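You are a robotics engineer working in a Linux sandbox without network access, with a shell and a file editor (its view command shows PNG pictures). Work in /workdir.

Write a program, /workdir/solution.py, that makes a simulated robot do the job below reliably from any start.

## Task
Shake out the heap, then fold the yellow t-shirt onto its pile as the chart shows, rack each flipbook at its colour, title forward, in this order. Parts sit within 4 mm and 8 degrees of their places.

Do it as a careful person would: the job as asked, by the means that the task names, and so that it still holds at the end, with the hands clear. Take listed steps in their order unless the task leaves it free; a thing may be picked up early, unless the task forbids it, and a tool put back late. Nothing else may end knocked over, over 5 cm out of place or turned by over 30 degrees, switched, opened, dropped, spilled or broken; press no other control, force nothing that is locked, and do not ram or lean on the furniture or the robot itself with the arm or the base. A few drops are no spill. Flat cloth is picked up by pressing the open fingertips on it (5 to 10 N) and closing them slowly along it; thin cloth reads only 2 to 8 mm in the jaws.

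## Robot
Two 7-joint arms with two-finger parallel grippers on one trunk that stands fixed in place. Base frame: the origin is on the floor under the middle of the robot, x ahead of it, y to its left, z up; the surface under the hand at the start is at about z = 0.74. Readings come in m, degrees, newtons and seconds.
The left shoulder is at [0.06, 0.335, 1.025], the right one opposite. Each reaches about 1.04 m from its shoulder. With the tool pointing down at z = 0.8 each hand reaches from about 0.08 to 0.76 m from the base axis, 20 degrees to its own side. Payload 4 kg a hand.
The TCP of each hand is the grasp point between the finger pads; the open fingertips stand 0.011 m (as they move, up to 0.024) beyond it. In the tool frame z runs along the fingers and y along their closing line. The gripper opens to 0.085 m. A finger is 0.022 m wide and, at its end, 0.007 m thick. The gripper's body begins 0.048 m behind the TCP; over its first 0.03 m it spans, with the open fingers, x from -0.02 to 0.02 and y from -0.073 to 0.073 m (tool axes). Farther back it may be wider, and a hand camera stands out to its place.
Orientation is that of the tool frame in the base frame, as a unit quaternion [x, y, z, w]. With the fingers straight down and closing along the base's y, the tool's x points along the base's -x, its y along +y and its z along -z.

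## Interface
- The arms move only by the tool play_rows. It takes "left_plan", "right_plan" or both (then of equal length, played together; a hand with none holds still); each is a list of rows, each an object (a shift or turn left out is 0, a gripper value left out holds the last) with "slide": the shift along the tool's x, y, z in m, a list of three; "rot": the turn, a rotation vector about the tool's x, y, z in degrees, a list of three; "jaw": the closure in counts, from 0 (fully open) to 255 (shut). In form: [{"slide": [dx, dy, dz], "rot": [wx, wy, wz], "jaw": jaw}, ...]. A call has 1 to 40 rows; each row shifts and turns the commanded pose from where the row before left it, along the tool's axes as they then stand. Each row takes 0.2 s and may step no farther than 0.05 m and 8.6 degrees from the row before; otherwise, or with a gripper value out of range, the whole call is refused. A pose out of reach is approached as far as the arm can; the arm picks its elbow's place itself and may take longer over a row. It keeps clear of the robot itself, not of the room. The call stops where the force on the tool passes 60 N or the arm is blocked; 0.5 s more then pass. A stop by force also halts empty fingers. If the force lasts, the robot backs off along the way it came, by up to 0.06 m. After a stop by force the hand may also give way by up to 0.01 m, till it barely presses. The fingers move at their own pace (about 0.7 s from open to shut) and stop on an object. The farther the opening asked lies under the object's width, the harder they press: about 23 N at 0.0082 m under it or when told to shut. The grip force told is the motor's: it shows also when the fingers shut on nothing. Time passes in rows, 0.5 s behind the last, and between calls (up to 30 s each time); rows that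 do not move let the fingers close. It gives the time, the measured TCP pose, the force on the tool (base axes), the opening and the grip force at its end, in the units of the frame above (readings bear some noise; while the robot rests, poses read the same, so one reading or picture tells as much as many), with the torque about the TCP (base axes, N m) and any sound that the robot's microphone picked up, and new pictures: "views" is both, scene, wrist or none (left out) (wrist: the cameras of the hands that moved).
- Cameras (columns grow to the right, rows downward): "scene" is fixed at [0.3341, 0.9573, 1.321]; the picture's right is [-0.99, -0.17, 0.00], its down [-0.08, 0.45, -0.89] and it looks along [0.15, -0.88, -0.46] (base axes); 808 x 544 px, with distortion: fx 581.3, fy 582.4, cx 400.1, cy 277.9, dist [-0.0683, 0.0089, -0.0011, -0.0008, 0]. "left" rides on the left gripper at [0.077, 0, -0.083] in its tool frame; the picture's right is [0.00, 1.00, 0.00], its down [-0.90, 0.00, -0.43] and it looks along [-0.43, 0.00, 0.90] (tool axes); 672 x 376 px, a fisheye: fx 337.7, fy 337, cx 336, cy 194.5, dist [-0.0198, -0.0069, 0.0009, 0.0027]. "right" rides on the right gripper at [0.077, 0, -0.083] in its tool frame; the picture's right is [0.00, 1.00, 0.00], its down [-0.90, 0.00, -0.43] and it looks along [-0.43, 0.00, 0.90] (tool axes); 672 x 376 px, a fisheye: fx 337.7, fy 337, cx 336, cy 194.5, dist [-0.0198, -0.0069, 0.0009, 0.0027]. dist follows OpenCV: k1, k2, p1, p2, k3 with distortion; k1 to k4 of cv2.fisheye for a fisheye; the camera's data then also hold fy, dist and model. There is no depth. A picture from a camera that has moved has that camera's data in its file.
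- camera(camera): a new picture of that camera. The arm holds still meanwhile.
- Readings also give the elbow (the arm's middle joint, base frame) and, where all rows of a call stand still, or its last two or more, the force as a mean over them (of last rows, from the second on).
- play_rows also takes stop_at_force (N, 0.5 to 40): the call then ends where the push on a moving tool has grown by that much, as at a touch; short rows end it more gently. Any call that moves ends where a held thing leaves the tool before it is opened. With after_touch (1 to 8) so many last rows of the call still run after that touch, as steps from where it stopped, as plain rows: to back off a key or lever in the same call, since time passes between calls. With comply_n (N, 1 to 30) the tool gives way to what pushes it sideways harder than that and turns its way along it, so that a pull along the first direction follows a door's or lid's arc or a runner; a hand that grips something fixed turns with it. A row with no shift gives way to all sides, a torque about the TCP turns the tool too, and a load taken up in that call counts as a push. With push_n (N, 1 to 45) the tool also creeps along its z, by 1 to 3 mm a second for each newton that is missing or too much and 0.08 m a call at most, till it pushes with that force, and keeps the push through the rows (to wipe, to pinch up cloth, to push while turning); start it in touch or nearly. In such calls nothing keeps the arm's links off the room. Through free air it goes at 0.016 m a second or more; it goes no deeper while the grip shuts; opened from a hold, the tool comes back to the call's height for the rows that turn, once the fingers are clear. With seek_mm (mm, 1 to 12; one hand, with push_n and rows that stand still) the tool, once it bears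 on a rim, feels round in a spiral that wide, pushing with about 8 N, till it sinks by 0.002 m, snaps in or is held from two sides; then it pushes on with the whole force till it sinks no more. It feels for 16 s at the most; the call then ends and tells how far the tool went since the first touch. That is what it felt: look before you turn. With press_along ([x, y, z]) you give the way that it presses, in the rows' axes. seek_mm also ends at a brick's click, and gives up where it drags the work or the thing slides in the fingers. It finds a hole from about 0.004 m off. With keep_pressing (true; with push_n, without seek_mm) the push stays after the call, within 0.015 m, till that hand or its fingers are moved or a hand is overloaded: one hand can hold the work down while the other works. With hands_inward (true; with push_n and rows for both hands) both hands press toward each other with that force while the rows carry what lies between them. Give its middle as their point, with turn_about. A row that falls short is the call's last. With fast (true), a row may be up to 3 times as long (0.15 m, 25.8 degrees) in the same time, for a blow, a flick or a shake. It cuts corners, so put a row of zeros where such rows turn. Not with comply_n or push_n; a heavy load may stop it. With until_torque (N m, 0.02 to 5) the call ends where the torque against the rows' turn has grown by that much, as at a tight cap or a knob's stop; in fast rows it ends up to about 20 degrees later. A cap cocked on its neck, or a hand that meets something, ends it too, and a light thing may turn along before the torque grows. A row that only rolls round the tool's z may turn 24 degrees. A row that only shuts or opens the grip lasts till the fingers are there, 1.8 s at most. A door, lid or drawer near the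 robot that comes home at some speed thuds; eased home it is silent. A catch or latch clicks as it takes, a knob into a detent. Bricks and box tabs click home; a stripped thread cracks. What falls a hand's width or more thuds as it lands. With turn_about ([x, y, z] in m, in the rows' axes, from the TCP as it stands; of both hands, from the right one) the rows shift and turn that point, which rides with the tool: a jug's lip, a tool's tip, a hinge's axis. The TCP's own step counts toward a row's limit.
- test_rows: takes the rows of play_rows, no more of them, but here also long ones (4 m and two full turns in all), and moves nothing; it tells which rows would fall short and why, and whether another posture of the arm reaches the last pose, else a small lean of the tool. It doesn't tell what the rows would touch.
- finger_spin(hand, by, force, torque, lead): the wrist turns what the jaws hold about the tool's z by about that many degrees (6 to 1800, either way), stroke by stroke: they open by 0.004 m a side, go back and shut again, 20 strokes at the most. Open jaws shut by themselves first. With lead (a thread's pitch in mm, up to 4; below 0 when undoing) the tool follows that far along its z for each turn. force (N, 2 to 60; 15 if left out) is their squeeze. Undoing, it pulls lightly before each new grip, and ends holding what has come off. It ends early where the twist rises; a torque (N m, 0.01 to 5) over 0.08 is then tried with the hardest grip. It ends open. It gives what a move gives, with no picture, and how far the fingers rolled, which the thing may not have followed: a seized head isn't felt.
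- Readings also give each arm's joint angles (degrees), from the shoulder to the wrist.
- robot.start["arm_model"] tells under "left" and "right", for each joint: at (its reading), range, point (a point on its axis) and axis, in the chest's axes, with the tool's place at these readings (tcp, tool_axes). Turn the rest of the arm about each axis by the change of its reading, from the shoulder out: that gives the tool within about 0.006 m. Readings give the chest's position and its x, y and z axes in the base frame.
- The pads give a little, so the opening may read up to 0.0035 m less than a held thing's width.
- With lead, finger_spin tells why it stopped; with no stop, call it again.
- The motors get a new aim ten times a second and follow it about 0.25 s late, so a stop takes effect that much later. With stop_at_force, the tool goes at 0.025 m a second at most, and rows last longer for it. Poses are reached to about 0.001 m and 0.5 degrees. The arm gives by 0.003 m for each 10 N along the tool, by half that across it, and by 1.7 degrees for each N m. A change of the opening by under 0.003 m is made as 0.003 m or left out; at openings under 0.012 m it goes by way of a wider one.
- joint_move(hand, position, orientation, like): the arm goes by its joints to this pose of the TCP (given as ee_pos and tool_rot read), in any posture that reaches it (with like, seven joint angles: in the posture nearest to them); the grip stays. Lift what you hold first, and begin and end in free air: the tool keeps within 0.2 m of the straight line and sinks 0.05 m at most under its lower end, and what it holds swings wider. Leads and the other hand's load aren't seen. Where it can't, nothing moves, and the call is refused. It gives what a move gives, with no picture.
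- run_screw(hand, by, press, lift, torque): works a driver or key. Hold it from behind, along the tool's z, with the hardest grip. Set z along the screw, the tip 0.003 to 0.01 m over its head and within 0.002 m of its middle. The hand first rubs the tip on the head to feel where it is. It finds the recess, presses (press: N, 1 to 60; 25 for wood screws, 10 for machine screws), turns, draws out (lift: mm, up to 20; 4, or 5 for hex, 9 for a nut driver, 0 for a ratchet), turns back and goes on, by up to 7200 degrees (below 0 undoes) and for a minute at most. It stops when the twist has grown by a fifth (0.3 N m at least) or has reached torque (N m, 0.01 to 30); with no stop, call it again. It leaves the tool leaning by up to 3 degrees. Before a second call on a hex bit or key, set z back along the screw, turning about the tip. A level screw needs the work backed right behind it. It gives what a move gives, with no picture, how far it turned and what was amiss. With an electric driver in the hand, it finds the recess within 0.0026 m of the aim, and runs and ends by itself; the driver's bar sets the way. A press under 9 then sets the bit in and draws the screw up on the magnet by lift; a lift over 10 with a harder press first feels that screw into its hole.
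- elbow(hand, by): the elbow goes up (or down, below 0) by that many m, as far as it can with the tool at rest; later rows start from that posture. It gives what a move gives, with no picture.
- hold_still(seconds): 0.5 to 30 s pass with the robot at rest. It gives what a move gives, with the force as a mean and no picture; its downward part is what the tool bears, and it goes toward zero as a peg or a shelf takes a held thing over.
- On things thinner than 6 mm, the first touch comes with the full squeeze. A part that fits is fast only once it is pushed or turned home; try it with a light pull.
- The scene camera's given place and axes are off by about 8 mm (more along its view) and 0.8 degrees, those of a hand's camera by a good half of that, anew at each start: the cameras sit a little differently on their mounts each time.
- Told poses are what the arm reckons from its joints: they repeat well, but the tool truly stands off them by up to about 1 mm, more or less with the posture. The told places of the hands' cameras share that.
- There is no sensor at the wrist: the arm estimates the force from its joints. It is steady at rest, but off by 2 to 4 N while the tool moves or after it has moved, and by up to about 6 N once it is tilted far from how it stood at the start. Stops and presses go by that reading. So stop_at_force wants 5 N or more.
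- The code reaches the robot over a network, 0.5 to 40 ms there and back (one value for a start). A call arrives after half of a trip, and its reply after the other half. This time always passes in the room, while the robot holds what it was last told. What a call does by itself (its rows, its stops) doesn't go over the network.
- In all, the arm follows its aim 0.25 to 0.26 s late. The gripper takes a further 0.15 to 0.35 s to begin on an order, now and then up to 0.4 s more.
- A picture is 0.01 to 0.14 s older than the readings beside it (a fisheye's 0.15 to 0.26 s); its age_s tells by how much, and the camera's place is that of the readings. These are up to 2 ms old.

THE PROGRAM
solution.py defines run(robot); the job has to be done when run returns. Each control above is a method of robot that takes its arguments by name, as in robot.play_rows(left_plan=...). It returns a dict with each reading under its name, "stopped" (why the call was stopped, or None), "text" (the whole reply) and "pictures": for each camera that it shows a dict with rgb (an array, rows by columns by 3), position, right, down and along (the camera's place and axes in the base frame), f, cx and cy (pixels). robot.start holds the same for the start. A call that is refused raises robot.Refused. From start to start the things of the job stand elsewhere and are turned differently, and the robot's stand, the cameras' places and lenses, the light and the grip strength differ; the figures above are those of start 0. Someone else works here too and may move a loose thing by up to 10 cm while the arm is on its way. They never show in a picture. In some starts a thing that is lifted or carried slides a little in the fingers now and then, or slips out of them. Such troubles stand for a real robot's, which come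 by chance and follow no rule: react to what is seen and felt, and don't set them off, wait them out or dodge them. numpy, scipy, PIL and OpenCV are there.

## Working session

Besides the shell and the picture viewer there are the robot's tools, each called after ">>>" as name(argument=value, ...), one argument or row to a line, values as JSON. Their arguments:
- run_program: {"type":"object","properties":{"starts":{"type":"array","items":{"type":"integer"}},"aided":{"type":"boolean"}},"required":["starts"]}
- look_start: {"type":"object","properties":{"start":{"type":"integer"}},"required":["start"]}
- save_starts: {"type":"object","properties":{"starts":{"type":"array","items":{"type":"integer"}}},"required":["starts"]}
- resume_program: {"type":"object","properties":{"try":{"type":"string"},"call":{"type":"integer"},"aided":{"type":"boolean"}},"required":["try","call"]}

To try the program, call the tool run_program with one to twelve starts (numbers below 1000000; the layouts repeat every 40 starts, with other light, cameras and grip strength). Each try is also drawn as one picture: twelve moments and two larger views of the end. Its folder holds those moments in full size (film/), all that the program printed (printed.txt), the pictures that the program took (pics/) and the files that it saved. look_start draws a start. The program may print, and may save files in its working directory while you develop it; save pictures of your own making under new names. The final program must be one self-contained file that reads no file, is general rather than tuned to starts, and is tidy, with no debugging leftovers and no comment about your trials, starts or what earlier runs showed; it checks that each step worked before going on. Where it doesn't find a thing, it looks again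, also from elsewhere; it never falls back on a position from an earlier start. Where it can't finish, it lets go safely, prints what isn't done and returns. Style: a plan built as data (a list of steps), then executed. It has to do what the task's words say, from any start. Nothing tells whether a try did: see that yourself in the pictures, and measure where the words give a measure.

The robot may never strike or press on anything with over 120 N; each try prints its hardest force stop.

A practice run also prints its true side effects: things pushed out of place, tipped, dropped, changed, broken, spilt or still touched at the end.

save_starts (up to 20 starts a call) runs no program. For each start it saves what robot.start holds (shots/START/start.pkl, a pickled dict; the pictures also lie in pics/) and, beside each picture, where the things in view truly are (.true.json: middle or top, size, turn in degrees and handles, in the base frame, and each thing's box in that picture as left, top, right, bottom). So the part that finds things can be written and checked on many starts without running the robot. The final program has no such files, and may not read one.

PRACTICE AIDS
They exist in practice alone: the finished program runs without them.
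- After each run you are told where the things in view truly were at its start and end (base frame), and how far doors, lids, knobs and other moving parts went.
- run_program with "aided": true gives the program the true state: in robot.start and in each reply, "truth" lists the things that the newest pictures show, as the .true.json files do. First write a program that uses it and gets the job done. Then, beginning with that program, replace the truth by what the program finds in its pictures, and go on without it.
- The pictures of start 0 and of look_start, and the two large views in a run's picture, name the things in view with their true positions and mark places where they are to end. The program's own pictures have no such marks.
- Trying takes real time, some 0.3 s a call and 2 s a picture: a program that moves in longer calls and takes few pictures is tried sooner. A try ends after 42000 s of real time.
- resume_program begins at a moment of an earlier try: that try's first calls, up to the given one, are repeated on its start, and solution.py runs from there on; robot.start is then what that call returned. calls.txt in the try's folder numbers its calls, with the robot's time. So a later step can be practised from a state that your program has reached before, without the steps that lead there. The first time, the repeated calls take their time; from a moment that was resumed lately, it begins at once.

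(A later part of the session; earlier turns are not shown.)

```bash
cd /workdir/src/parts; cat 00_head.py 10_geometry.py 20_view.py 30_rig.py
```

```text
"""Shake out, fold and stack the t-shirt, then rack the flipbooks by colour."""
import itertools
from collections import Counter, namedtuple
from functools import partial

import cv2
import numpy as np
from scipy import ndimage
from scipy.optimize import least_squares, linear_sum_assignment
from scipy.spatial.transform import Rotation

HANDS = ("left", "right")
SIDE = {"left": 1, "right": -1}
OTHER = {"left": "right", "right": "left"}
UP = np.array([0.0, 0.0, 1.0])
TABLE = 0.74

# The robot. Tool axes: z along the fingers, y along their closing line, camera on the +x side.
SHOULDER = {hand: np.array([0.06, 0.335 * SIDE[hand], 1.025]) for hand in HANDS}
UPPER_ARM, FOREARM, WRIST_TO_TCP = 0.4208, 0.3143, 0.3095
ARM_FOLDED, ARM_SPAN, WRIST_BEND = 0.275, 0.70, 106.0
FINGER_TIP = 0.022
CAMERA_PLACE = np.array([0.077, 0.0, -0.083])
CAMERA_AXES = np.array([[0, 1, 0], [-0.9034, 0, -0.4288], [-0.4288, 0, 0.9034]]).T
MOUNT_ERROR = np.repeat([0.003, 0.005], 3)     # the usual shift and turn of a camera from its told place
FINGER_IN_PICTURE = np.array([(35, 380), (75, 295), (130, 280), (185, 228), (238, 228), (240, 310), (205, 380)])
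OPEN, SHUT = 0, 255

# The shirt, lying flat and as the chart folds it, and its pile.
SHIRT_LONG, BODY_HALF, COLLAR_HALF, SLEEVE_AT = 0.425, 0.153, 0.05, 0.14
FOLDED_LONG, FOLDED_HALF = 0.224, 0.091
PILE_TOP = TABLE + 0.051
BESIDE_PILE = 0.148     # from the pile's middle to where open fingers clear its board

# The rack, in a frame between the dots of its middle tier: (ahead, left, height) of each colour dot.
BOARD_TOP = TABLE + 0.009
DOTS = np.array([(0.044 * (tier - 1), 0.038 * side, BOARD_TOP + 0.009 + 0.02 * tier)
                 for tier in range(3) for side in (1, -1)])
DOT_RADIUS, DOT_TO_POCKET, POCKET_DEPTH = 0.0062, 0.0208, 0.016
BOOK_THICK, BOOK_WIDE, BOOK_TALL, BOOK_GRIP_DEPTH = 0.012, 0.056, 0.104, 0.012


class Trouble(Exception):
    """A step did not work out."""


class Missed(Trouble):
    """The fingers came up empty, and the work lies as it did."""
# ---------------------------------------------------------------- geometry

def vec(*values):
    return np.array(values, float)


def unit(v):
    return np.asarray(v, float) / np.linalg.norm(v)


def at_height(point, z):
    return vec(point[0], point[1], z)


def turn(axis, degrees):
    i, j = {"x": (1, 2), "y": (2, 0), "z": (0, 1)}[axis]
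    matrix, angle = np.eye(3), np.radians(degrees)
    matrix[i, i] = matrix[j, j] = np.cos(angle)
    matrix[j, i], matrix[i, j] = np.sin(angle), -np.sin(angle)
    return matrix


def heading_of(v):
    return float(np.degrees(np.arctan2(v[1], v[0])))


def towards(heading):
    return turn("z", heading)[:, 0]


def wrap(degrees):
    return (degrees + 180.0) % 360.0 - 180.0


class Frame:
    """An upright frame: `ahead` runs along its heading, `left` across it."""

    def __init__(self, origin, heading=0.0):
        self.origin, self.heading = at_height(origin, 0.0), float(heading)
        self.axes = turn("z", heading)

    def point(self, ahead, left=0.0, z=TABLE):
        return self.origin + np.stack(np.broadcast_arrays(ahead, left, z), -1) @ self.axes.T

    def local(self, points):
        return (np.asarray(points)[..., :2] - self.origin[:2]) @ self.axes[:2, :2]

    def moved(self, ahead, left=0.0, by=0.0):
        return Frame(self.point(ahead, left), self.heading + by)


def facing(heading, lean=0.0, roll=0.0):
    """Fingers down, tilted by `lean` toward `heading` and by `roll` to its left; the camera leads."""
    return turn("z", heading) @ turn("x", roll) @ turn("y", -lean) @ np.diag([1.0, -1.0, -1.0])


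def tilted(axes, heading, by):
    """The same tool with its fingers swung further toward `heading`."""
    return turn("z", heading) @ turn("y", -by) @ turn("z", -heading) @ axes


def bearing(hand, point):
    return heading_of(point - SHOULDER[hand])


def stretch(hand, place, axes):
    """How far the wrist is from the shoulder at this tool pose."""
    return np.linalg.norm(place - WRIST_TO_TCP * axes[:, 2] - SHOULDER[hand])


def tips_at(point, axes, clear=0.0):
    """The tool pose that puts the lowest edge of the fingertips `clear` above a point."""
    return point - FINGER_TIP * axes[:, 2] + (0.011 * abs(axes[2, 0]) + clear) * UP, axes


def lean_for(hand, points, heading, liked=0):
    """The lean toward `heading`, nearest to the liked one, with which the fingertips reach all the points."""
    for lean in sorted(range(-20, 70), key=lambda lean: abs(lean - liked)):
        if all(ARM_FOLDED < stretch(hand, *tips_at(point, facing(heading, lean))) < ARM_SPAN for point in points):
            return lean
    return 70


def sight(hand, place, target, heading=0.0):
    """The tool pose whose camera looks at `target` from `place`, or from as near it as the arm gets."""
    place = np.array(place, float)
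    for _ in range(80):
        along = unit(target - place)
        right = unit(np.cross(along, towards(heading)))
        axes = np.array([right, np.cross(along, right), along]).T @ CAMERA_AXES.T
        tcp = place - axes @ CAMERA_PLACE
        span = stretch(hand, tcp, axes)
        if ARM_FOLDED < span < ARM_SPAN:
            break
        place += 0.01 * towards(bearing(hand, place)) * (1 if span <= ARM_FOLDED else -1)
    return tcp, axes


def elbow_up(hand, place, axes):
    """The joint angles that give a tool pose with the elbow on top."""
    wrist = place - WRIST_TO_TCP * axes[:, 2] - SHOULDER[hand]
    span = np.linalg.norm(wrist)

    def corner(a, b, opposite):
        return np.degrees(np.arccos(np.clip((a * a + b * b - opposite ** 2) / (2 * a * b), -1, 1)))

    swing = heading_of(wrist)
    shoulder = np.degrees(np.arccos(wrist[2] / span)) - corner(UPPER_ARM, span, FOREARM)
    elbow = 180.0 - corner(UPPER_ARM, FOREARM, span)
    wrist_turn = (turn("z", swing) @ turn("y", shoulder + elbow)).T @ axes @ turn("z", 180)
    roll = heading_of(wrist_turn[:, 2])
    roll = roll if abs(roll) < 100 else wrap(roll + 180)
    rest = turn("z", -roll) @ wrist_turn
    pitch, spin = heading_of(rest[[2, 0], 2]), heading_of(rest[1, [1, 0]])
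    side = SIDE[hand]
    return [float(angle) for angle in (-side * swing, shoulder, 0, elbow, side * roll, pitch, side * spin)]


def within_reach(hand, point, axes, give=0.0):
    """The pose with the fingertips at a point, tilted from `axes` no more than the arm needs.

    With `give`, the point may come that much nearer to the shoulder."""
    heading = bearing(hand, point)
    for nearer in np.arange(0.0, give + 0.001, 0.02):
        for by in sorted(range(-40, 86, 2), key=abs):
            pose = tips_at(point - nearer * towards(heading), tilted(axes, heading, by))
            downward = -pose[1][2, 2]
            span = ARM_SPAN + (0.02 if downward < 0.35 else 0.0)
            if downward > 0.05 and ARM_FOLDED < stretch(hand, *pose) < span:
                if abs(elbow_up(hand, *pose)[5]) < WRIST_BEND:
                    return pose
    raise Trouble(f"the {hand} hand cannot reach {np.round(point, 2)}")
# ---------------------------------------------------------------- pictures

def tint_of(colours):
    """How yellow each colour is."""
    red, green, blue = np.moveaxis(colours + 4.0, -1, 0)
    return np.log(np.sqrt(red * green) / blue)


class View:
    """A hand camera's picture. `mount` is that camera's shift and turn from its told place."""

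    def __init__(self, picture, mount):
        self.rgb = np.asarray(picture["rgb"])
        self.mount = mount
        self.told_place = np.array(picture["position"], float)
        self.told_axes = np.array([picture["right"], picture["down"], picture["along"]], float).T
        self.focal = vec(picture["f"], picture["fy"])
        self.middle = vec(picture["cx"], picture["cy"])
        self.lens = np.append(np.asarray(picture["dist"], float)[::-1], 1.0)
        self.free = np.ones(self.rgb.shape[:2], np.uint8)
        mirrored = FINGER_IN_PICTURE * (-1, 1) + (self.rgb.shape[1], 0)
        cv2.fillPoly(self.free, [FINGER_IN_PICTURE, mirrored], 0)
        smooth = cv2.blur(self.rgb, (3, 3))
        self.free[(tint_of(smooth) > 0.7) & (smooth[..., 0] > 110)] = 1

    @property
    def place(self):
        return self.told_place + self.told_axes @ self.mount[:3]

    @property
    def axes(self):
        return self.told_axes @ Rotation.from_rotvec(self.mount[3:]).as_matrix()

    def pixels(self, points):
        seen = (points - self.place) @ self.axes
        radius = np.linalg.norm(seen[..., :2], axis=-1, keepdims=True) + 1e-9
        angle = np.arctan2(radius, seen[..., 2:])
        bent = angle * np.polyval(self.lens, np.minimum(angle, 1.4) ** 2)
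        return self.middle + self.focal * seen[..., :2] * bent / radius

    def rays(self, pixels):
        flat = (np.asarray(pixels, float) - self.middle) / self.focal
        bent = np.linalg.norm(flat, axis=-1, keepdims=True) + 1e-9
        angle = bent
        for _ in range(4):
            angle = bent / np.polyval(self.lens, angle ** 2)
        return np.concatenate([flat / bent * np.sin(angle), np.cos(angle)], -1) @ self.axes.T

    def hide(self, frame, ahead, left, top):
        """Leave out the part of the picture that a box on the table takes up."""
        steps = np.linspace(-1, 1, 5)
        box = frame.point(ahead * steps[:, None, None], left * steps[None, :, None], vec(TABLE, top))
        corners = np.clip(self.pixels(box).reshape(-1, 2), -2000, 2000).astype(np.int32)
        cv2.fillConvexPoly(self.free, cv2.convexHull(corners), 0)

    def sample(self, points):
        """The colours at a grid of points, and which of them are in the picture, clear of the fingers."""
        where = self.pixels(points).astype(np.float32)
        colours = cv2.remap(self.rgb.astype(np.float32), where, None, cv2.INTER_LINEAR)
        return colours, cv2.remap(self.free, where, None, cv2.INTER_NEAREST) > 0


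class Patch:
    """A level grid of points about a frame's origin: rows run ahead, columns to the left."""

    def __init__(self, frame, ahead, left, z, pitch):
        self.frame, self.z, self.pitch = frame, z, pitch
        self.ahead = pitch * np.arange(-round(ahead / pitch), round(ahead / pitch) + 1)
        self.left = pitch * np.arange(-round(left / pitch), round(left / pitch) + 1)
        self.points = frame.point(self.ahead[:, None], self.left[None, :], z)

    def point(self, row, column):
        return self.frame.point(self.ahead[0] + self.pitch * row, self.left[0] + self.pitch * column, self.z)


def calibrate_by_features(views):
    """Fit the views' common mount so that the rays to features which two of them show meet."""
    mount, sift, matcher = views[0].mount, cv2.SIFT_create(contrastThreshold=0.015), cv2.BFMatcher()
    features = [sift.detectAndCompute(cv2.cvtColor(view.rgb, cv2.COLOR_RGB2GRAY), view.free) for view in views]
    pairs = []
    for i, j in itertools.combinations(range(len(views)), 2):
        (spots_i, marks_i), (spots_j, marks_j) = features[i], features[j]
        if min(len(spots_i), len(spots_j)) < 2:
            continue
        good = [a for a, b in matcher.knnMatch(marks_i, marks_j, k=2) if a.distance < 0.75 * b.distance]
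        if good:
            pairs.append((views[i], np.array([spots_i[m.queryIdx].pt for m in good]),
                          views[j], np.array([spots_j[m.trainIdx].pt for m in good])))

    def misses(scaled):
        mount[:] = scaled * MOUNT_ERROR
        found = [scaled]
        for a, pixels_a, b, pixels_b in pairs:
            base = unit(b.place - a.place)
            normal_a, normal_b = np.cross(base, a.rays(pixels_a)), np.cross(base, b.rays(pixels_b))
            spread = np.sqrt(np.sum(normal_a ** 2 + normal_b ** 2, 1))
            found.append(a.focal[0] * np.cross(normal_a, normal_b) @ base / spread)
        return np.concatenate(found)

    scaled = np.zeros(6)
    for tolerance in (3.0, 1.0, 0.5):
        scaled = least_squares(misses, scaled, loss="cauchy", f_scale=tolerance).x
    sound = np.sum(np.abs(misses(scaled)[6:]) < 1.0) >= 40 and np.abs(scaled).max() < 5.0
    mount[:] = scaled * MOUNT_ERROR * sound
# ---------------------------------------------------------------- arms

class Rig:
    """The robot's controls in terms of base-frame poses: a pose is (place, axes)."""

    def __init__(self, robot):
        self.robot = robot
        self.state = dict(robot.start)
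        self.mounts = {hand: np.zeros(6) for hand in HANDS}
        self.aims = {}

    def call(self, control, **arguments):
        try:
            reply = getattr(self.robot, control)(**arguments)
        except self.robot.Refused as refusal:
            raise Trouble(f"{control} was refused: {refusal}") from refusal
        self.state.update(reply)
        return reply

    def pose(self, hand):
        return vec(*self.state[hand + "_ee_pos"]), Rotation.from_quat(self.state[hand + "_tool_rot"]).as_matrix()

    def opening(self, hand):
        return self.state[hand + "_opening"]

    def force(self, hand):
        return vec(*self.state[hand + "_ft_force"])

    def commanded(self, hand):
        """Where rows start from: an arm that presses on something stands short of its aim."""
        if hand in self.aims and np.linalg.norm(self.force(hand)) > 3.5:
            return self.aims[hand]
        return self.pose(hand)

    def follow(self, ways, step=0.045, twist=8.0, slack=0.016, **options):
        """Lead the hands together through their ways, lists of (place, axes) or (place, axes, jaw).

        Returns why a touch stopped them, if `stop_at_force` is given and one did."""
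        here = {hand: self.commanded(hand) for hand in ways}
        plans = {hand: [] for hand in ways}
        for goals in zip(*ways.values()):
            legs = {hand: (goal[0] - here[hand][0], Rotation.from_matrix(here[hand][1].T @ goal[1]).as_rotvec())
                    for hand, goal in zip(ways, goals)}
            count = max(1, *(int(np.ceil(max(np.linalg.norm(shift) / step, np.degrees(np.linalg.norm(spin)) / twist)))
                             for shift, spin in legs.values()))
            for hand, goal in zip(ways, goals):
                shift, spin = legs[hand]
                for k in range(count):
                    axes = here[hand][1] @ Rotation.from_rotvec(spin * k / count).as_matrix()
                    row = {"slide": (axes.T @ shift / count).tolist(), "rot": np.degrees(spin / count).tolist()}
                    plans[hand].append({**row, "jaw": int(goal[2])} if len(goal) > 2 else row)
                here[hand] = goal[:2]
        stopped = None
        for first in range(0, len(next(iter(plans.values()))), 40):
            rows = {hand + "_plan": plan[first:first + 40] for hand, plan in plans.items()}
            stopped = self.call("play_rows", **rows, **options).get("stopped")
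            if stopped:
                break
        missed = [hand for hand in ways if np.linalg.norm(self.pose(hand)[0] - here[hand][0]) > slack]
        if not (stopped or missed):
            self.aims.update(here)
            return None
        for hand in ways:
            self.aims.pop(hand, None)
        if stopped and "stop_at_force" in options and "left the tool" not in stopped:
            return stopped
        raise Trouble(stopped or f"the {missed[0]} hand fell short of its place")

    def move(self, goals, **options):
        return self.follow({hand: [goal] for hand, goal in goals.items()}, **options)

    def dash(self, ways):
        self.follow(ways, step=0.14, twist=20.0, slack=0.025, fast=True)

    def shifted(self, hand, shift):
        place, axes = self.pose(hand)
        return place + shift, axes

    def tips(self, hand):
        place, axes = self.pose(hand)
        return place + FINGER_TIP * axes[:, 2]

    def travel(self, hand, place, axes):
        """Go through free air by the joints, which also sets the elbow back on top."""
        self.aims.pop(hand, None)
        try:
            self.call("joint_move", hand=hand, position=place.tolist(), like=elbow_up(hand, place, axes),
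                      orientation=Rotation.from_matrix(axes).as_quat().tolist())
        except Trouble:
            self.move({hand: (place, axes)})
        if np.linalg.norm(self.pose(hand)[0] - place) > 0.012:
            raise Trouble(f"the {hand} hand did not get to its place")

    def jaws(self, closures):
        self.call("play_rows", **{hand + "_plan": [{"jaw": int(jaw)}] for hand, jaw in closures.items()})

    def look(self, hand):
        return View(self.call("camera", camera=hand)["pictures"][hand], self.mounts[hand])

    def settle(self):
        self.call("hold_still", seconds=0.5)
```

```bash
cd /workdir/src/parts; cat 40_findrack.py 70_books.py 90_plan.py
```

```text
# ---------------------------------------------------------------- finding the rack and the books

def shades(colours):
    """Colours as brightness (at half weight) and two opponent tints, all logarithmic."""
    red, green, blue = np.moveaxis(np.log(np.asarray(colours, np.float32) + 16.0), -1, 0)
    return np.stack([(red + green + blue) / 6.0, red - green, (red + green) / 2.0 - blue], -1)


def disc(radius):
    span = np.arange(-int(radius) - 1, int(radius) + 2)
    return np.clip(radius + 0.5 - np.hypot(span[:, None], span[None, :]), 0, 1).astype(np.float32)


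def dot_contrast(view, patch):
    """How much a dot-sized disc at each point differs from the plain wood to both sides of it."""
    colours, seen = view.sample(patch.points)
    kernel = disc(DOT_RADIUS / patch.pitch)
    mean = cv2.filter2D(shades(colours), -1, kernel / kernel.sum())
    gap = round(2.6 * DOT_RADIUS / patch.pitch)
    before, after = np.roll(mean, gap, 1), np.roll(mean, -gap, 1)
    contrast = np.linalg.norm(mean - (before + after) / 2, axis=-1) - np.linalg.norm(before - after, axis=-1)
    wooden = np.minimum(before[..., 2], after[..., 2]) > 0.05
    return np.maximum(contrast, 0.0) * (seen & wooden)


def spot_rack(view):
    """The rack's frame, roughly, from its pattern of six dots; None if the view does not show it."""
    best, pitch = (0.0, None), 0.002
    for heading in range(-30, 31, 5):
        frame = Frame(view.place, heading)
        patches = [Patch(frame, 0.36, 0.6, z, pitch) for z in DOTS[::2, 2]]
        maps = [ndimage.maximum_filter(dot_contrast(view, patch), 3) for patch in patches]
        scores = np.sort([np.roll(maps[i // 2], -np.round(dot[:2] / pitch).astype(int), (0, 1))
                          for i, dot in enumerate(DOTS)], 0)
        score = scores[:3].mean(0) * (scores[0] > 0.02)
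        if score.max() > best[0]:
            cell = np.unravel_index(score.argmax(), score.shape)
            best = (score.max(), Frame(patches[0].point(*cell), heading))
    return best[1] if best[0] > 0.15 else None


def measure_dots(view, rack):
    """The places, by their numbers, and the colours (None where one is hidden) of the rack's dots."""
    places, colours = {}, [None] * len(DOTS)
    for i, dot in enumerate(DOTS):
        patch = Patch(rack.moved(*dot[:2]), 0.014, 0.032, dot[2], 0.0004)
        near = np.hypot(patch.ahead[:, None], patch.left[None, :]) < 0.009
        contrast = dot_contrast(view, patch) * near
        if contrast.max() < 0.12:
            continue
        row, column = np.unravel_index(contrast.argmax(), contrast.shape)
        patch = Patch(Frame(patch.point(row, column), rack.heading), 0.0085, 0.012, dot[2], 0.0004)
        sample = view.sample(patch.points)[0]
        radius = np.hypot(patch.ahead[:, None], patch.left[None, :])
        colour, wood = np.median(sample[radius < 0.003], 0), np.median(sample[:, [0, -1]], (0, 1))
        inside = (sample - wood) @ (colour - wood) > 0.5 * np.sum((colour - wood) ** 2)
        inside = ndimage.binary_opening(inside & (radius < 0.0085), disc(10) > 0.5)
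        if 0.7 < inside.sum() * patch.pitch ** 2 / (np.pi * DOT_RADIUS ** 2) < 1.3:
            places[i], colours[i] = patch.point(*ndimage.center_of_mass(inside)), colour
    return places, colours


def calibrate_by_dots(views, rack):
    """Fit the views' common mount so that they all show the rack in one place, and return that place."""
    mount = views[0].mount
    seen = [(view, DOTS[i], view.pixels(place)) for view in views for i, place in measure_dots(view, rack)[0].items()]

    def misses(scaled):
        mount[:] = scaled[:6] * MOUNT_ERROR
        frame = rack.moved(*scaled[6:] * (0.01, 0.01, 3.0))
        return np.concatenate([scaled, *(2 * (view.pixels(frame.point(*dot)) - pixel) for view, dot, pixel in seen)])

    scaled = least_squares(misses, np.zeros(9), loss="soft_l1").x
    print("dots", len(seen), np.sqrt(np.mean(misses(scaled)[9:] ** 2)) / 2, mount)
    mount[:] = scaled[:6] * MOUNT_ERROR
    return rack.moved(*scaled[6:] * (0.01, 0.01, 3.0))


def measure_rack(view, rack):
    """The rack's exact frame and its dots' colours, or None."""
    places, colours = measure_dots(view, rack)
    if len(places) < 4:
        return None
    model, found = DOTS[list(places)], np.array(list(places.values()))[:, :2]

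    def misses(pose):
        return (Frame(pose, pose[2]).point(*model.T)[:, :2] - found).ravel()

    fit = least_squares(misses, [*rack.origin[:2], rack.heading], loss="cauchy", f_scale=0.0007,
                        x_scale=[0.001, 0.001, 1.0])
    return (Frame(fit.x, fit.x[2]), colours) if np.median(np.abs(fit.fun)) < 0.0015 else None


def book_face_score(view, patch, colour):
    """How well an even, sharply bounded face of a book's colour and cross-section fits at each point."""
    sample, seen = view.sample(patch.points)
    shade = shades(sample)
    thick, wide = round(BOOK_THICK / patch.pitch / 2), round(BOOK_WIDE / patch.pitch / 2)
    rim = round(0.002 / patch.pitch)
    inner = (2 * (wide - rim) + 1, 2 * (thick - rim) + 1)
    mean = cv2.blur(shade, inner)
    unevenness = np.sum(cv2.blur(shade ** 2, inner) - mean ** 2, -1)
    edges = []
    for axis, half, strip in ((0, thick, (inner[0], rim | 1)), (1, wide, (rim | 1, inner[1]))):
        band = cv2.blur(shade, strip)
        step = np.linalg.norm(np.roll(band, rim, axis) - np.roll(band, -rim, axis), axis=-1)
        edges += [np.log(np.roll(step, side * half, axis) + 0.02) for side in (1, -1)]
    mismatch = np.sum((mean - shades(colour)) ** 2, -1) / 0.45 ** 2
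    visible = cv2.blur(seen.astype(np.float32), inner) > 0.5
    return np.exp(np.mean(edges, 0) - mismatch) / (1.0 + unevenness / 0.08 ** 2) * visible


def find_book(view, around, reach, colour, top):
    """The frame of the top face, at height `top`, of the upright book of this colour; or None."""
    found = around
    for span, pitch, turns in ((reach, 0.001, range(-12, 13, 4)), ((0.002, 0.002), 0.0004, np.arange(-3, 3.1, 0.75))):
        fits = []
        for by in turns:
            patch = Patch(found.moved(0, 0, by), span[0] + 0.012, span[1] + 0.034, top, pitch)
            within = (np.abs(patch.ahead[:, None]) <= span[0]) & (np.abs(patch.left[None, :]) <= span[1])
            score = book_face_score(view, patch, colour) * within
            cell = np.unravel_index(score.argmax(), score.shape)
            fits.append((score[cell], Frame(patch.point(*cell), patch.frame.heading)))
        best, found = max(fits, key=lambda fit: fit[0])
    return found if best > 0.13 else None


def held_book(view, place, axes):
    """The middle of a held book's foot, in the tool's frame, and how far the book is swung toward the camera."""
    half, hanging = BOOK_WIDE / 2 - 0.0002, BOOK_TALL - BOOK_GRIP_DEPTH
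    sides = [[(up, side * half) for up in np.linspace(0.003, 0.05, 16)] for side in (1, -1)]
    ups, acrosses = np.moveaxis(sides + [[(0.0, y) for y in np.linspace(-0.025, 0.025, 16)]], -1, 0)
    outward = 0.0006 * np.array([(0, 1, 0), (0, -1, 0), (1, 0, 0)])[:, None, :]

    def scores(swing, length, aside):
        sin, cos, down = np.sin(np.radians(swing)), np.cos(np.radians(swing)), length - ups
        rim = np.stack([down * sin + BOOK_THICK / 2 * cos, aside + acrosses, down * cos - BOOK_THICK / 2 * sin], -1)
        outer, inner, within = (shades(view.sample((place + (rim + by * outward) @ axes.T).reshape(-1, 48, 3))[0])
                                for by in (1, -1, -4))
        steps = np.linalg.norm(outer - inner, axis=-1).reshape(rim.shape[:-1]).mean(-1)
        unlikely = np.log(1.0 + within.var(1).sum(-1) / 0.2 ** 2) + ((length.ravel() - hanging) / 0.025) ** 2
        return np.log(steps + 0.02).mean(-1) - unlikely

    best = vec(-10.0, hanging, 0.0)
    for pitches, counts in (((0.5, 0.002, 0.001), (60, 7, 2)), ((0.15, 0.0005, 0.0002), (8, 8, 4))):
        grid = np.meshgrid(*(pitch * np.arange(-count, count + 1) for pitch, count in zip(pitches, counts)))
        tried = best + np.stack(grid, -1).reshape(-1, 3)
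        score = scores(*tried.T[..., None, None])
        best = tried[score.argmax()]
    swing, length, aside = best
    print("held", best, score.max())
    return turn("y", swing) @ vec(0.0, aside, length), swing
# ---------------------------------------------------------------- racking the books

BOOK_JAW = 48
BOOK_LEAN = 8           # degrees; lets the camera see the back of a book that was leaning


def pocket_of(job, slot):
    """The frame of a pocket and the height of its floor."""
    ahead, left, dot_z = DOTS[slot]
    return job.rack.moved(ahead + DOT_TO_POCKET, left), dot_z - 0.001


def filled_pockets(job):
    """Look down on the rack, bring its place up to date and tell which pockets hold their books."""
    view = look_down(job, "left", job.rack.moved(0.02), 0.37)
    measured = measure_rack(view, job.rack)
    if measured:
        job.rack = measured[0]
    pockets = [pocket_of(job, slot) for slot in range(len(DOTS))]
    return [find_book(view, pocket, (0.012, 0.007), colour, floor + BOOK_TALL) is not None
            for (pocket, floor), colour in zip(pockets, job.colours)]


def find_standing_book(job, slot):
    for ahead, left in ((-0.15, 0.0), (-0.1, 0.0), (-0.15, -0.12), (-0.15, 0.12)):
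        view = look_down(job, "left", job.rack.moved(ahead, left), 0.37)
        book = find_book(view, job.rack.moved(-0.16, left), (0.09, 0.09), job.colours[slot], BOARD_TOP + BOOK_TALL)
        if book:
            return book
    raise Trouble("the book is not to be seen")


def seat_book(job, pocket, floor):
    """See how the book hangs and lower it upright into a pocket, trying to either side where it meets the rim."""
    rig = job.rig
    for ahead, left in ((0, 0), (0, 1.7), (0, -1.7), (2.5, 0), (-2.5, 0), (0, 3.5), (0, -3.5)):
        rig.settle()
        foot, swing = held_book(rig.look("left"), *rig.pose("left"))
        axes = facing(pocket.heading, -swing)
        seat = pocket.point(ahead / 1000, left / 1000, floor) - axes @ foot
        hover = seat + (POCKET_DEPTH + 0.007) * UP
        above = at_height(seat, max(rig.pose("left")[0][2], hover[2]))
        rig.follow({"left": [(above, axes), (hover, axes), (hover, axes)]}, step=0.03)
        for force in (10, 14):
            rig.move({"left": (seat - 0.003 * UP, axes)}, stop_at_force=force)
            height = rig.pose("left")[0][2] - seat[2]
            print("short", ahead, left, height)
            if not 0.004 < height < POCKET_DEPTH - 0.004:
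                break
        if height < 0.01:
            return
        rig.move({"left": rig.shifted("left", (POCKET_DEPTH + 0.015 - height) * UP)})
    raise Trouble("the book would not go into its pocket")


def let_book_go(job):
    job.rig.jaws({"left": BOOK_JAW + 12})
    job.rig.follow({"left": [job.rig.shifted("left", 0.07 * UP), (*job.rig.shifted("left", 0.08 * UP), OPEN)]})


def has_book(job):
    return abs(job.rig.opening("left") - BOOK_WIDE) < 0.006


def carry_book(job, slot, book):
    """Take a standing book by its width and put it into its pocket or, failing that, back."""
    rig = job.rig
    pocket, floor = pocket_of(job, slot)
    held = BOOK_TALL - BOOK_GRIP_DEPTH
    grip = book.point(0, 0, BOARD_TOP + held)
    over = pocket.point(0, 0, max(BOARD_TOP, floor - 0.02) + BOOK_TALL + 0.02 + held)
    lean = lean_for("left", [grip - FINGER_TIP * UP, over - FINGER_TIP * UP], pocket.heading, BOOK_LEAN)
    take = facing(book.heading, lean)
    rig.travel("left", grip + 0.1 * UP, take)
    rig.follow({"left": [(grip + 0.04 * UP, take, BOOK_JAW)] * 2})
    if rig.move({"left": (grip, take)}, stop_at_force=10):
        raise Trouble("the fingers met something beside the book")
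    rig.jaws({"left": SHUT})
    if not has_book(job):
        raise Trouble("the book is not in the fingers")
    way = [(grip + 0.025 * UP, take), (at_height(grip, over[2]), take), (over, facing(pocket.heading, lean))]
    try:
        rig.follow({"left": way}, step=0.03)
        seat_book(job, pocket, floor)
    except Trouble:
        if has_book(job) and rig.state["left_gripper_force"] > 10:
            rig.follow({"left": way[::-1]}, step=0.03)
            rig.move({"left": (grip, take)}, stop_at_force=12)
            let_book_go(job)
        raise
    let_book_go(job)


def rack_book(job, slot):
    if not filled_pockets(job)[slot]:
        carry_book(job, slot, find_standing_book(job, slot))


def check_rack(job):
    filled = filled_pockets(job)
    if not all(filled):
        raise Trouble(f"{filled.count(False)} of the pockets lack their books")
# ---------------------------------------------------------------- the plan

def clear_hands(job):
    for hand in HANDS:
        park(job, hand)


# A step is tried up to `tries` times, each time from the step named `again_from`.
Step = namedtuple("Step", "name action needs tries again_from", defaults=(None,))

FIND_RACK, FIND_PILE = "find the rack", "find the pile"
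SPREAD = "shake the shirt out and spread it face down"
LEFT_IN, RIGHT_IN, HEM_UP = "fold the left side in", "fold the right side in", "fold the hem up"
STACK = "turn the shirt over onto its pile"
BOOKS = [f"rack the book of pocket {slot + 1}" for slot in range(len(DOTS))]

PLAN = [
    Step(FIND_RACK, survey_rack, None, 2),
    Step(FIND_PILE, survey_pile, FIND_RACK, 2),
    Step(SPREAD, spread_shirt, FIND_PILE, 4),
    Step(LEFT_IN, partial(fold_side, side=1), SPREAD, 3, SPREAD),
    Step(RIGHT_IN, partial(fold_side, side=-1), LEFT_IN, 3, SPREAD),
    Step(HEM_UP, fold_hem, RIGHT_IN, 3, SPREAD),
    Step(STACK, stack_shirt, HEM_UP, 3, SPREAD),
    Step("pat the middle flat", partial(pat_shirt, jaw=170, above=0.016), STACK, 1),
    Step("pat the sides flat", partial(pat_shirt, jaw=OPEN, above=0.014), STACK, 1),
    Step("pat the whole flat", partial(pat_shirt, jaw=90, above=0.011), STACK, 1),
    Step("check that the shirt lies square on its pile", check_stack, STACK, 1),
    *(Step(name, partial(rack_book, slot=slot), FIND_RACK, 4) for slot, name in enumerate(BOOKS)),
    Step("check the rack", check_rack, FIND_RACK, 2, BOOKS[0]),
    Step("take the hands clear", clear_hands, FIND_PILE, 2),
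]


def execute(job, plan):
    """Run the steps in order; returns the names of those that are not done."""
    names = [step.name for step in plan]
    done, failures, index = {None}, Counter(), 0
    while index < len(plan):
        step = plan[index]
        index += 1
        done.discard(step.name)
        if step.needs not in done or failures[step.name] >= step.tries:
            continue
        try:
            step.action(job)
            done.add(step.name)
        except Trouble as trouble:
            print(f"Trouble at '{step.name}': {trouble}")
            let_go(job)
            failures[step.name] += 1
            if failures[step.name] < step.tries:
                index = names.index(step.name if isinstance(trouble, Missed) else step.again_from or step.name)
    return [name for name in names if name not in done]


def run(robot):
    undone = execute(Job(robot), PLAN)
    print("Not done: " + "; ".join(undone) if undone else "All steps are done.")
```

```bash
cd /workdir/src/parts; cat 50_findshirt.py 60_survey.py 62_cloth.py
```

```text
# ---------------------------------------------------------------- finding the shirt and the pile

class Shape:
    """The outline of a piece of yellow cloth, seen from above."""

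    def __init__(self, patch, mask, views=()):
        self.patch, self.mask, self.views = patch, mask, views
        contours = cv2.findContours(mask.astype(np.uint8), cv2.RETR_EXTERNAL, cv2.CHAIN_APPROX_NONE)[0]
        columns, rows = max(contours, key=len)[:, 0].T
        self.outline = patch.point(rows, columns)
        self.inside = patch.points[mask]
        self.centre = self.inside.mean(0)
        self.area = mask.sum() * patch.pitch ** 2

    def side_edge(self, frame, ahead, side, band=0.01):
        """How far the cloth reaches to one side of the frame's axis, that far along it."""
        local = frame.local(self.outline)
        across = side * local[np.abs(local[:, 0] - ahead) < band, 1]
        return across.max() if len(across) else 0.0

    def end_edge(self, frame, left, end, band=0.01):
        """How far along the frame's axis the cloth's far (+1) or near (-1) end lies."""
        local = frame.local(self.outline)
        along = end * local[np.abs(local[:, 1] - left) < band, 0]
        return end * along.max() if len(along) else 0.0

    def straightened(self, frame, stations):
        """The frame moved onto the line midway between the cloth's sides at these stations."""
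        middles = [(self.side_edge(frame, at, 1, 0.004) - self.side_edge(frame, at, -1, 0.004)) / 2 for at in stations]
        slope, offset = np.polyfit(stations, middles, 1)
        return frame.moved(0.0, offset, np.degrees(np.arctan(slope)))

    def farthest(self, point, near=None):
        """The outline's farthest spot from a point; with `near`, of its part about that place."""
        part = self.outline if near is None else self.outline[np.linalg.norm(self.outline - near, axis=1) < 0.1]
        return part[np.linalg.norm((part - point)[:, :2], axis=1).argmax()]

    def nearest(self, point):
        return self.inside[np.linalg.norm((self.inside - point)[:, :2], axis=1).argmin()]

    def inset(self, tip, by):
        """A point that far into the cloth from a tip of its outline."""
        near = self.inside[np.linalg.norm((self.inside - tip)[:, :2], axis=1) < 0.05]
        return at_height(tip + by * unit(at_height(near.mean(0) - tip, 0.0)), TABLE)


def yellow_shapes(views, patch):
    """The pieces of cloth that the views agree on, largest first."""
    shown, denied = np.zeros((2, *patch.points.shape[:2]), bool)
    for view in views:
        colours, seen = view.sample(patch.points)
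        tint, light = tint_of(cv2.GaussianBlur(colours, (0, 0), 0.7)), colours.sum(-1)
        seen &= light > 70
        plain = seen & (tint < 0.7)
        if plain.any():
            wood = np.median(tint[plain & (light >= np.percentile(light[plain], 60))])
            glare = np.clip((colours[..., 1] - 215) / 40, 0, 1)
            yellow = tint > np.maximum(wood + 0.38 - 0.25 * glare, 0.43)
            shown |= seen & yellow
            denied |= seen & ~yellow
    labels, count = ndimage.label(ndimage.binary_opening(shown & ~denied, np.ones((3, 3))))
    masks = [ndimage.binary_fill_holes(labels == label) for label in range(1, count + 1)
             if np.sum(labels == label) * patch.pitch ** 2 > 0.011]
    return sorted((Shape(patch, mask, views) for mask in masks), key=lambda shape: -shape.area)


def on_grey(shape):
    """The share of a shape's surroundings that is grey board."""
    ring = ndimage.binary_dilation(shape.mask, iterations=7) & ~ndimage.binary_dilation(shape.mask, iterations=2)
    colours, seen = shape.views[0].sample(shape.patch.points)
    grey = (tint_of(colours) < 0.15) & (colours.sum(-1) < 560)
    return np.sum(grey & ring & seen) / max(1, np.sum(ring & seen))


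def box_of(shape, heading):
    """The frame, length and width of the smallest rectangle round a shape, turned near `heading`."""
    boxes = []
    for by in np.arange(-30, 30.1, 0.5):
        frame = Frame(shape.centre, heading + by)
        local = frame.local(shape.outline)
        low, high = local.min(0), local.max(0)
        boxes.append((frame.moved(*(low + high) / 2), *(high - low)))
    return min(boxes, key=lambda box: box[1] * box[2])


def fit_hem(shape, headings, depth):
    """How badly a flat, free hem end fits at best, and the frame in its middle that points out of the shirt."""
    fits = []
    for heading in headings:
        frame = Frame(shape.centre, heading)
        ahead, left = frame.local(shape.outline).T
        front = np.median(ahead[ahead > ahead.max() - 0.025])
        end = ahead > front - depth
        middle, half = (left[end].max() + left[end].min()) / 2, np.ptp(left[end]) / 2
        miss = np.minimum(np.abs(ahead[end] - front), np.abs(np.abs(left[end] - middle) - BODY_HALF))
        fits.append((np.sqrt(np.mean(miss ** 2)) + 0.3 * abs(half - BODY_HALF), frame.moved(front, middle)))
    return min(fits, key=lambda fit: fit[0])


def through_collar(shape, frame):
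    """The shirt's frame, turned about its hem to start midway between the collar's tips where both show."""
    local = frame.local(shape.outline)
    parts = [local[np.abs(side * local[:, 1] - COLLAR_HALF) < 0.032] for side in (1, -1)]
    if not all(len(part) for part in parts):
        return frame
    left, right = (part[part[:, 0] < part[:, 0].min() + 0.003].mean(0) for part in parts)
    middle = frame.point(*(left + right) / 2)
    plausible = np.linalg.norm(left - right - (0.0, 2 * COLLAR_HALF)) < 0.018 and abs(left[0]) < 0.04
    return Frame(middle, heading_of(frame.point(SHIRT_LONG) - middle)) if plausible else frame


def shows_print(shape, frame):
    """Whether the drawing on the shirt's front shows, given the frame at its collar."""
    patch = Patch(frame.moved(0.165), 0.06, 0.055, shape.patch.z, 0.001)
    shares = []
    for view in shape.views:
        colours, seen = view.sample(patch.points)
        light = cv2.GaussianBlur(colours[..., :2].sum(-1), (0, 0), 0.8)
        lines = light < 0.86 * cv2.morphologyEx(light, cv2.MORPH_CLOSE, np.ones((7, 7), np.uint8))
        shares.append(np.sum(lines & seen) / max(1, seen.sum()))
    print("print share", shares)
    return max(shares) > 0.006


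def flat_frame(shape, hem):
    """The frame from the collar toward the hem, if the whole body lies flat and both sleeves are out."""
    frame = shape.straightened(hem.moved(-SHIRT_LONG), np.linspace(0.25, 0.39, 8))
    collar = np.mean([shape.end_edge(frame, side * 0.05, -1, 0.02) for side in (1, -1)])
    frame = frame.moved(collar)
    length = shape.end_edge(frame, 0.0, 1, 0.1)
    shoulders = [shape.end_edge(frame, side * 0.11, -1) for side in (1, -1)]
    sleeves = [shape.side_edge(frame, 0.13, side, 0.04) for side in (1, -1)]
    waist = [shape.side_edge(frame, at, side) for at in (0.25, 0.32) for side in (1, -1)]
    print("flat?", length, np.round(shoulders, 3), np.round(sleeves, 3), np.round(waist, 3), frame.origin, frame.heading)
    whole = abs(length - SHIRT_LONG) < 0.022 and max(shoulders) < 0.06 and min(sleeves) > BODY_HALF + 0.01
    return frame if whole and np.ptp(waist) < 0.025 else None
# ---------------------------------------------------------------- survey

class Job:
    """The robot and what has been found out about the work."""

    def __init__(self, robot):
        self.rig = Rig(robot)
        self.rack = self.colours = self.pile = None
        self.work = None        # frame of the free table, where the collar is to lie
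        self.shirt = None       # frame of the spread shirt, from its collar toward its hem
        self.last_seen = None   # where to look for the shirt first
        self.spread = None      # its shape as it lay spread
        self.holding = set()    # the hands that have cloth in them


def nearer_hand(point):
    return min(HANDS, key=lambda hand: np.linalg.norm(point - SHOULDER[hand]))


def look_down(job, hand, frame, height):
    target = frame.point(0.0)
    job.rig.travel(hand, *sight(hand, target + height * UP, target, frame.heading))
    job.rig.settle()
    return job.rig.look(hand)


def views_round(job, hand, target):
    """Pictures of a spot from several sides, to calibrate the camera with."""
    views = []
    for ahead, left, height, heading in ((0, 0.11, 0.28, -70), (0.03, 0.06, 0.25, -30), (0, 0, 0.32, 0),
                                         (0.06, -0.05, 0.25, 30), (0, -0.11, 0.28, 70)):
        job.rig.travel(hand, *sight(hand, target + vec(ahead, left, height), target, heading))
        job.rig.settle()
        views.append(job.rig.look(hand))
    return views


def overviews(job, hand):
    """Pictures from high above one place after another on a hand's side of the table."""
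    for ahead, aside in ((0.53, 0.31), (0.5, 0.6), (0.5, 0.02), (0.75, 0.3), (0.36, 0.3)):
        yield look_down(job, hand, Frame(vec(ahead, SIDE[hand] * aside)), 0.52)


def survey_rack(job):
    for view in overviews(job, "left"):
        rough = spot_rack(view)
        if rough:
            job.work = rough.moved(-0.236, -0.35)
            park(job, "right")
            near = look_down(job, "left", rough.moved(-0.03), 0.34)
            rough = spot_rack(near)
        if rough:
            views = [view, near] + views_round(job, "left", rough.point(-0.05, 0, TABLE + 0.05))
            measured = measure_rack(near, calibrate_by_dots(views, calibrate_by_dots(views, rough)))
            if measured and all(colour is not None for colour in measured[1]):
                job.rack, job.colours = measured
                return
    raise Trouble("the rack is not to be seen")


def look_at_pile(job, around, z):
    view = look_down(job, "right", around.moved(-0.025), 0.4)
    shapes = yellow_shapes([view], Patch(around, 0.17, 0.16, z, 0.001))
    return min(shapes, key=lambda shape: np.linalg.norm(around.local(shape.centre)), default=None)


def survey_pile(job):
    park(job, "left")
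    for view in overviews(job, "right"):
        shapes = yellow_shapes([view], Patch(Frame(view.place), 0.4, 0.65, PILE_TOP - 0.015, 0.002))
        rough = max(shapes, key=on_grey, default=None)
        if rough is None or on_grey(rough) < 0.4:
            continue
        calibrate_by_features([view] + views_round(job, "right", rough.centre + vec(0.04, 0, 0)))
        print("right mount", job.rig.mounts["right"])
        pile = Frame(rough.centre)
        for _ in range(2):
            shape = look_at_pile(job, pile, PILE_TOP - 0.012)
            pile, length, width = box_of(shape, 0.0) if shape else (pile, 0.0, 0.0)
        print("pile", pile.origin, pile.heading, length, width)
        if abs(length - FOLDED_LONG) < 0.04 and abs(width - 2 * FOLDED_HALF) < 0.04:
            job.pile = pile
            job.last_seen = next((other.centre for other in shapes if other is not rough), pile.point(0.3))
            job.work = work_frame(job)
            return
    raise Trouble("the pile is not to be seen")


def work_frame(job):
    """The free table between pile and rack: midway, but with room for a hand beside the books."""
    gap = -job.rack.local(job.pile.origin)[1]
    return job.rack.moved(-0.236, -np.clip(gap / 2 - 0.005, 0.328, 0.36))


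def park(job, hand):
    """Take a hand out to its own side of the work, unless it is there already."""
    place = job.rig.pose(hand)[0]
    if SIDE[hand] * job.work.local(place)[1] < 0.3 or place[2] < TABLE + 0.2:
        spot = job.work.point(0.22, SIDE[hand] * 0.38, TABLE + 0.3)
        job.rig.travel(hand, *within_reach(hand, spot, facing(0, 15), give=0.2))


def hide_furniture(job, view):
    view.hide(job.pile, 0.13, 0.108, PILE_TOP)
    view.hide(job.rack.moved(-0.076), 0.165, 0.08, BOARD_TOP + BOOK_TALL)
    return view


def observe(job, focus, offsets=(0.0,), height=0.5, z=TABLE + 0.008):
    """The shirt's shape from above `focus`, or None; several sideways offsets see round the fingers."""
    eye = nearer_hand(focus)
    park(job, OTHER[eye])
    views = []
    for left in offsets:
        views.append(hide_furniture(job, look_down(job, eye, Frame(focus).moved(-0.02, left), height)))
    shapes = yellow_shapes(views, Patch(Frame(focus), 0.36, 0.42, z, 0.002))
    return shapes[0] if shapes else None


def find_shirt(job):
    """The shirt's shape, wherever it lies."""
    foci = [job.last_seen] + [job.work.point(*spot) for spot in ((0.2, 0), (0.45, -0.35), (0.45, 0.1), (0.2, 0.45))]
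    for focus in foci:
        for _ in range(3):
            shape = observe(job, focus, (0.11, -0.11), z=TABLE + 0.004)
            if shape is None:
                break
            job.last_seen = shape.centre
            if np.linalg.norm((shape.centre - focus)[:2]) < 0.11:
                return shape
            focus = shape.centre
    raise Trouble("the shirt is not to be seen")
# ---------------------------------------------------------------- handling cloth

HOVER = 0.15
PINCH_JAW = 175


def has_cloth(job, hand):
    return 0.0004 < job.rig.opening(hand) < 0.025


def check_hold(job):
    for hand in job.holding:
        if not has_cloth(job, hand):
            raise Trouble(f"the {hand} hand lost the shirt")


def press_and_pinch(job, hand, point, axes, jaw):
    """Press the open fingertips on the cloth, shut them, and shut them home just above the table."""
    rig = job.rig
    rig.follow({hand: [(*tips_at(point, axes, clear), jaw) for clear in (0.03, 0.004)]})
    rig.call("play_rows", **{hand + "_plan": [{"jaw": jaw}] * 2 + [{"jaw": SHUT}]}, push_n=7,
             press_along=(axes.T @ -UP).tolist())
    rig.aims.pop(hand, None)
    rig.move({hand: rig.shifted(hand, 0.02 * UP)})
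    rig.jaws({hand: SHUT})


def pinch(job, grips, jaw=PINCH_JAW, clear=None):
    """Pinch the cloth up at {hand: (point, axes)}: by feel, or with the fingertips `clear` of the table."""
    rig = job.rig
    hovers = {hand: within_reach(hand, point + HOVER * UP, axes, give=0.06) for hand, (point, axes) in grips.items()}
    for hand in sorted(HANDS, key=lambda hand: abs(job.work.local(rig.pose(hand)[0])[1])):
        if hand in grips:
            rig.travel(hand, *hovers[hand])
        elif hand not in job.holding:
            park(job, hand)
    if clear is not None:
        rig.follow({hand: [(*tips_at(point, axes, above), jaw) for above in (0.05, clear + 0.01, clear)]
                    for hand, (point, axes) in grips.items()})
        rig.jaws({hand: SHUT for hand in grips})
    for hand, (point, axes) in grips.items():
        for width in (min(jaw, 150), 120):
            if clear is None and width > 120 or not has_cloth(job, hand):
                press_and_pinch(job, hand, point, axes, width)
        if not has_cloth(job, hand):
            raise Missed(f"the {hand} hand got no cloth")
        job.holding.add(hand)


def carry(job, ways, quick=False):
    """Lead the holding hands along their ways and check that the cloth came along."""
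    if quick:
        job.rig.dash(ways)
    else:
        job.rig.follow(ways, twist=8.4)
    check_hold(job)


def release(job, away=None, jaw=165, hands=None):
    """Open the holding hands and draw them up, each first a little along its own way `away`."""
    rig, hands = job.rig, hands or sorted(job.holding)
    job.holding -= set(hands)
    rig.jaws({hand: jaw for hand in hands})
    ways = {}
    for hand in hands:
        aside = away[hand] if away else np.zeros(3)
        rise = max(0.03, TABLE + HOVER + 0.02 - rig.tips(hand)[2])
        top = within_reach(hand, rig.tips(hand) + aside + rise * UP, rig.pose(hand)[1], give=0.1)
        ways[hand] = [rig.shifted(hand, aside + 0.02 * UP), top, (*top, OPEN)]
    rig.follow(ways, step=0.07, twist=16.0, slack=0.03, fast=True)


def abreast(job, stations, toe=0.0):
    """Ways for both hands side by side in the work frame, through (ahead, half their distance, height, lean)."""
    return {hand: [within_reach(hand, job.work.point(ahead, SIDE[hand] * half, TABLE + height),
                                facing(job.work.heading - SIDE[hand] * toe, lean))
                   for ahead, half, height, lean in stations] for hand in HANDS}


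def shake(job, stroke, times):
    """Jerk what the hands hold up and down."""
    ways = {}
    for hand in job.holding:
        high = within_reach(hand, job.rig.tips(hand) + stroke * UP, job.rig.pose(hand)[1], give=0.06)
        ways[hand] = ([high] * 2 + [job.rig.pose(hand)] * 2) * times
    carry(job, ways, quick=True)


def grip_toward(hand, point, inward, lean=12):
    """A grip whose fingers lean into the cloth as far as the arm's own direction allows."""
    heading = bearing(hand, point)
    heading += np.clip(wrap(heading_of(inward) - heading), -20, 20) * (abs(wrap(heading_of(inward) - heading)) < 90)
    return point, facing(heading, lean_for(hand, [point], heading, lean))


def let_go(job):
    """After a trouble: lay down what cloth is held, open the hands and lift them clear."""
    rig = job.rig
    try:
        held = [hand for hand in job.holding if has_cloth(job, hand)]
        if held and max(rig.tips(hand)[2] for hand in held) > TABLE + 0.13:
            middle = np.mean([rig.tips(hand) for hand in job.holding], 0)
            spots = (job.work.point(0.36, 0, max(middle[2], TABLE + 0.3)), job.work.point(0.1, 0, TABLE + 0.07))
            rig.follow({hand: [within_reach(hand, spot + 0.7 * (rig.tips(hand) - middle), facing(0, 20), give=0.1)
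                               for spot in spots] for hand in job.holding}, slack=0.05)
            job.last_seen = job.work.point(0.22)
    except Trouble as trouble:
        print(f"The shirt could not be laid down gently: {trouble}")
    job.holding = set()
    for hand in HANDS:
        try:
            if rig.tips(hand)[2] < TABLE + HOVER + 0.03:
                rig.jaws({hand: max(OPEN, int(228 - 2700 * (rig.opening(hand) + 0.012)))})
                top = within_reach(hand, at_height(rig.tips(hand), TABLE + 0.2), rig.pose(hand)[1], give=0.1)
                rig.move({hand: top}, slack=0.05)
            rig.jaws({hand: OPEN})
        except Trouble as trouble:
            print(f"The {hand} hand could not be drawn back: {trouble}")
```

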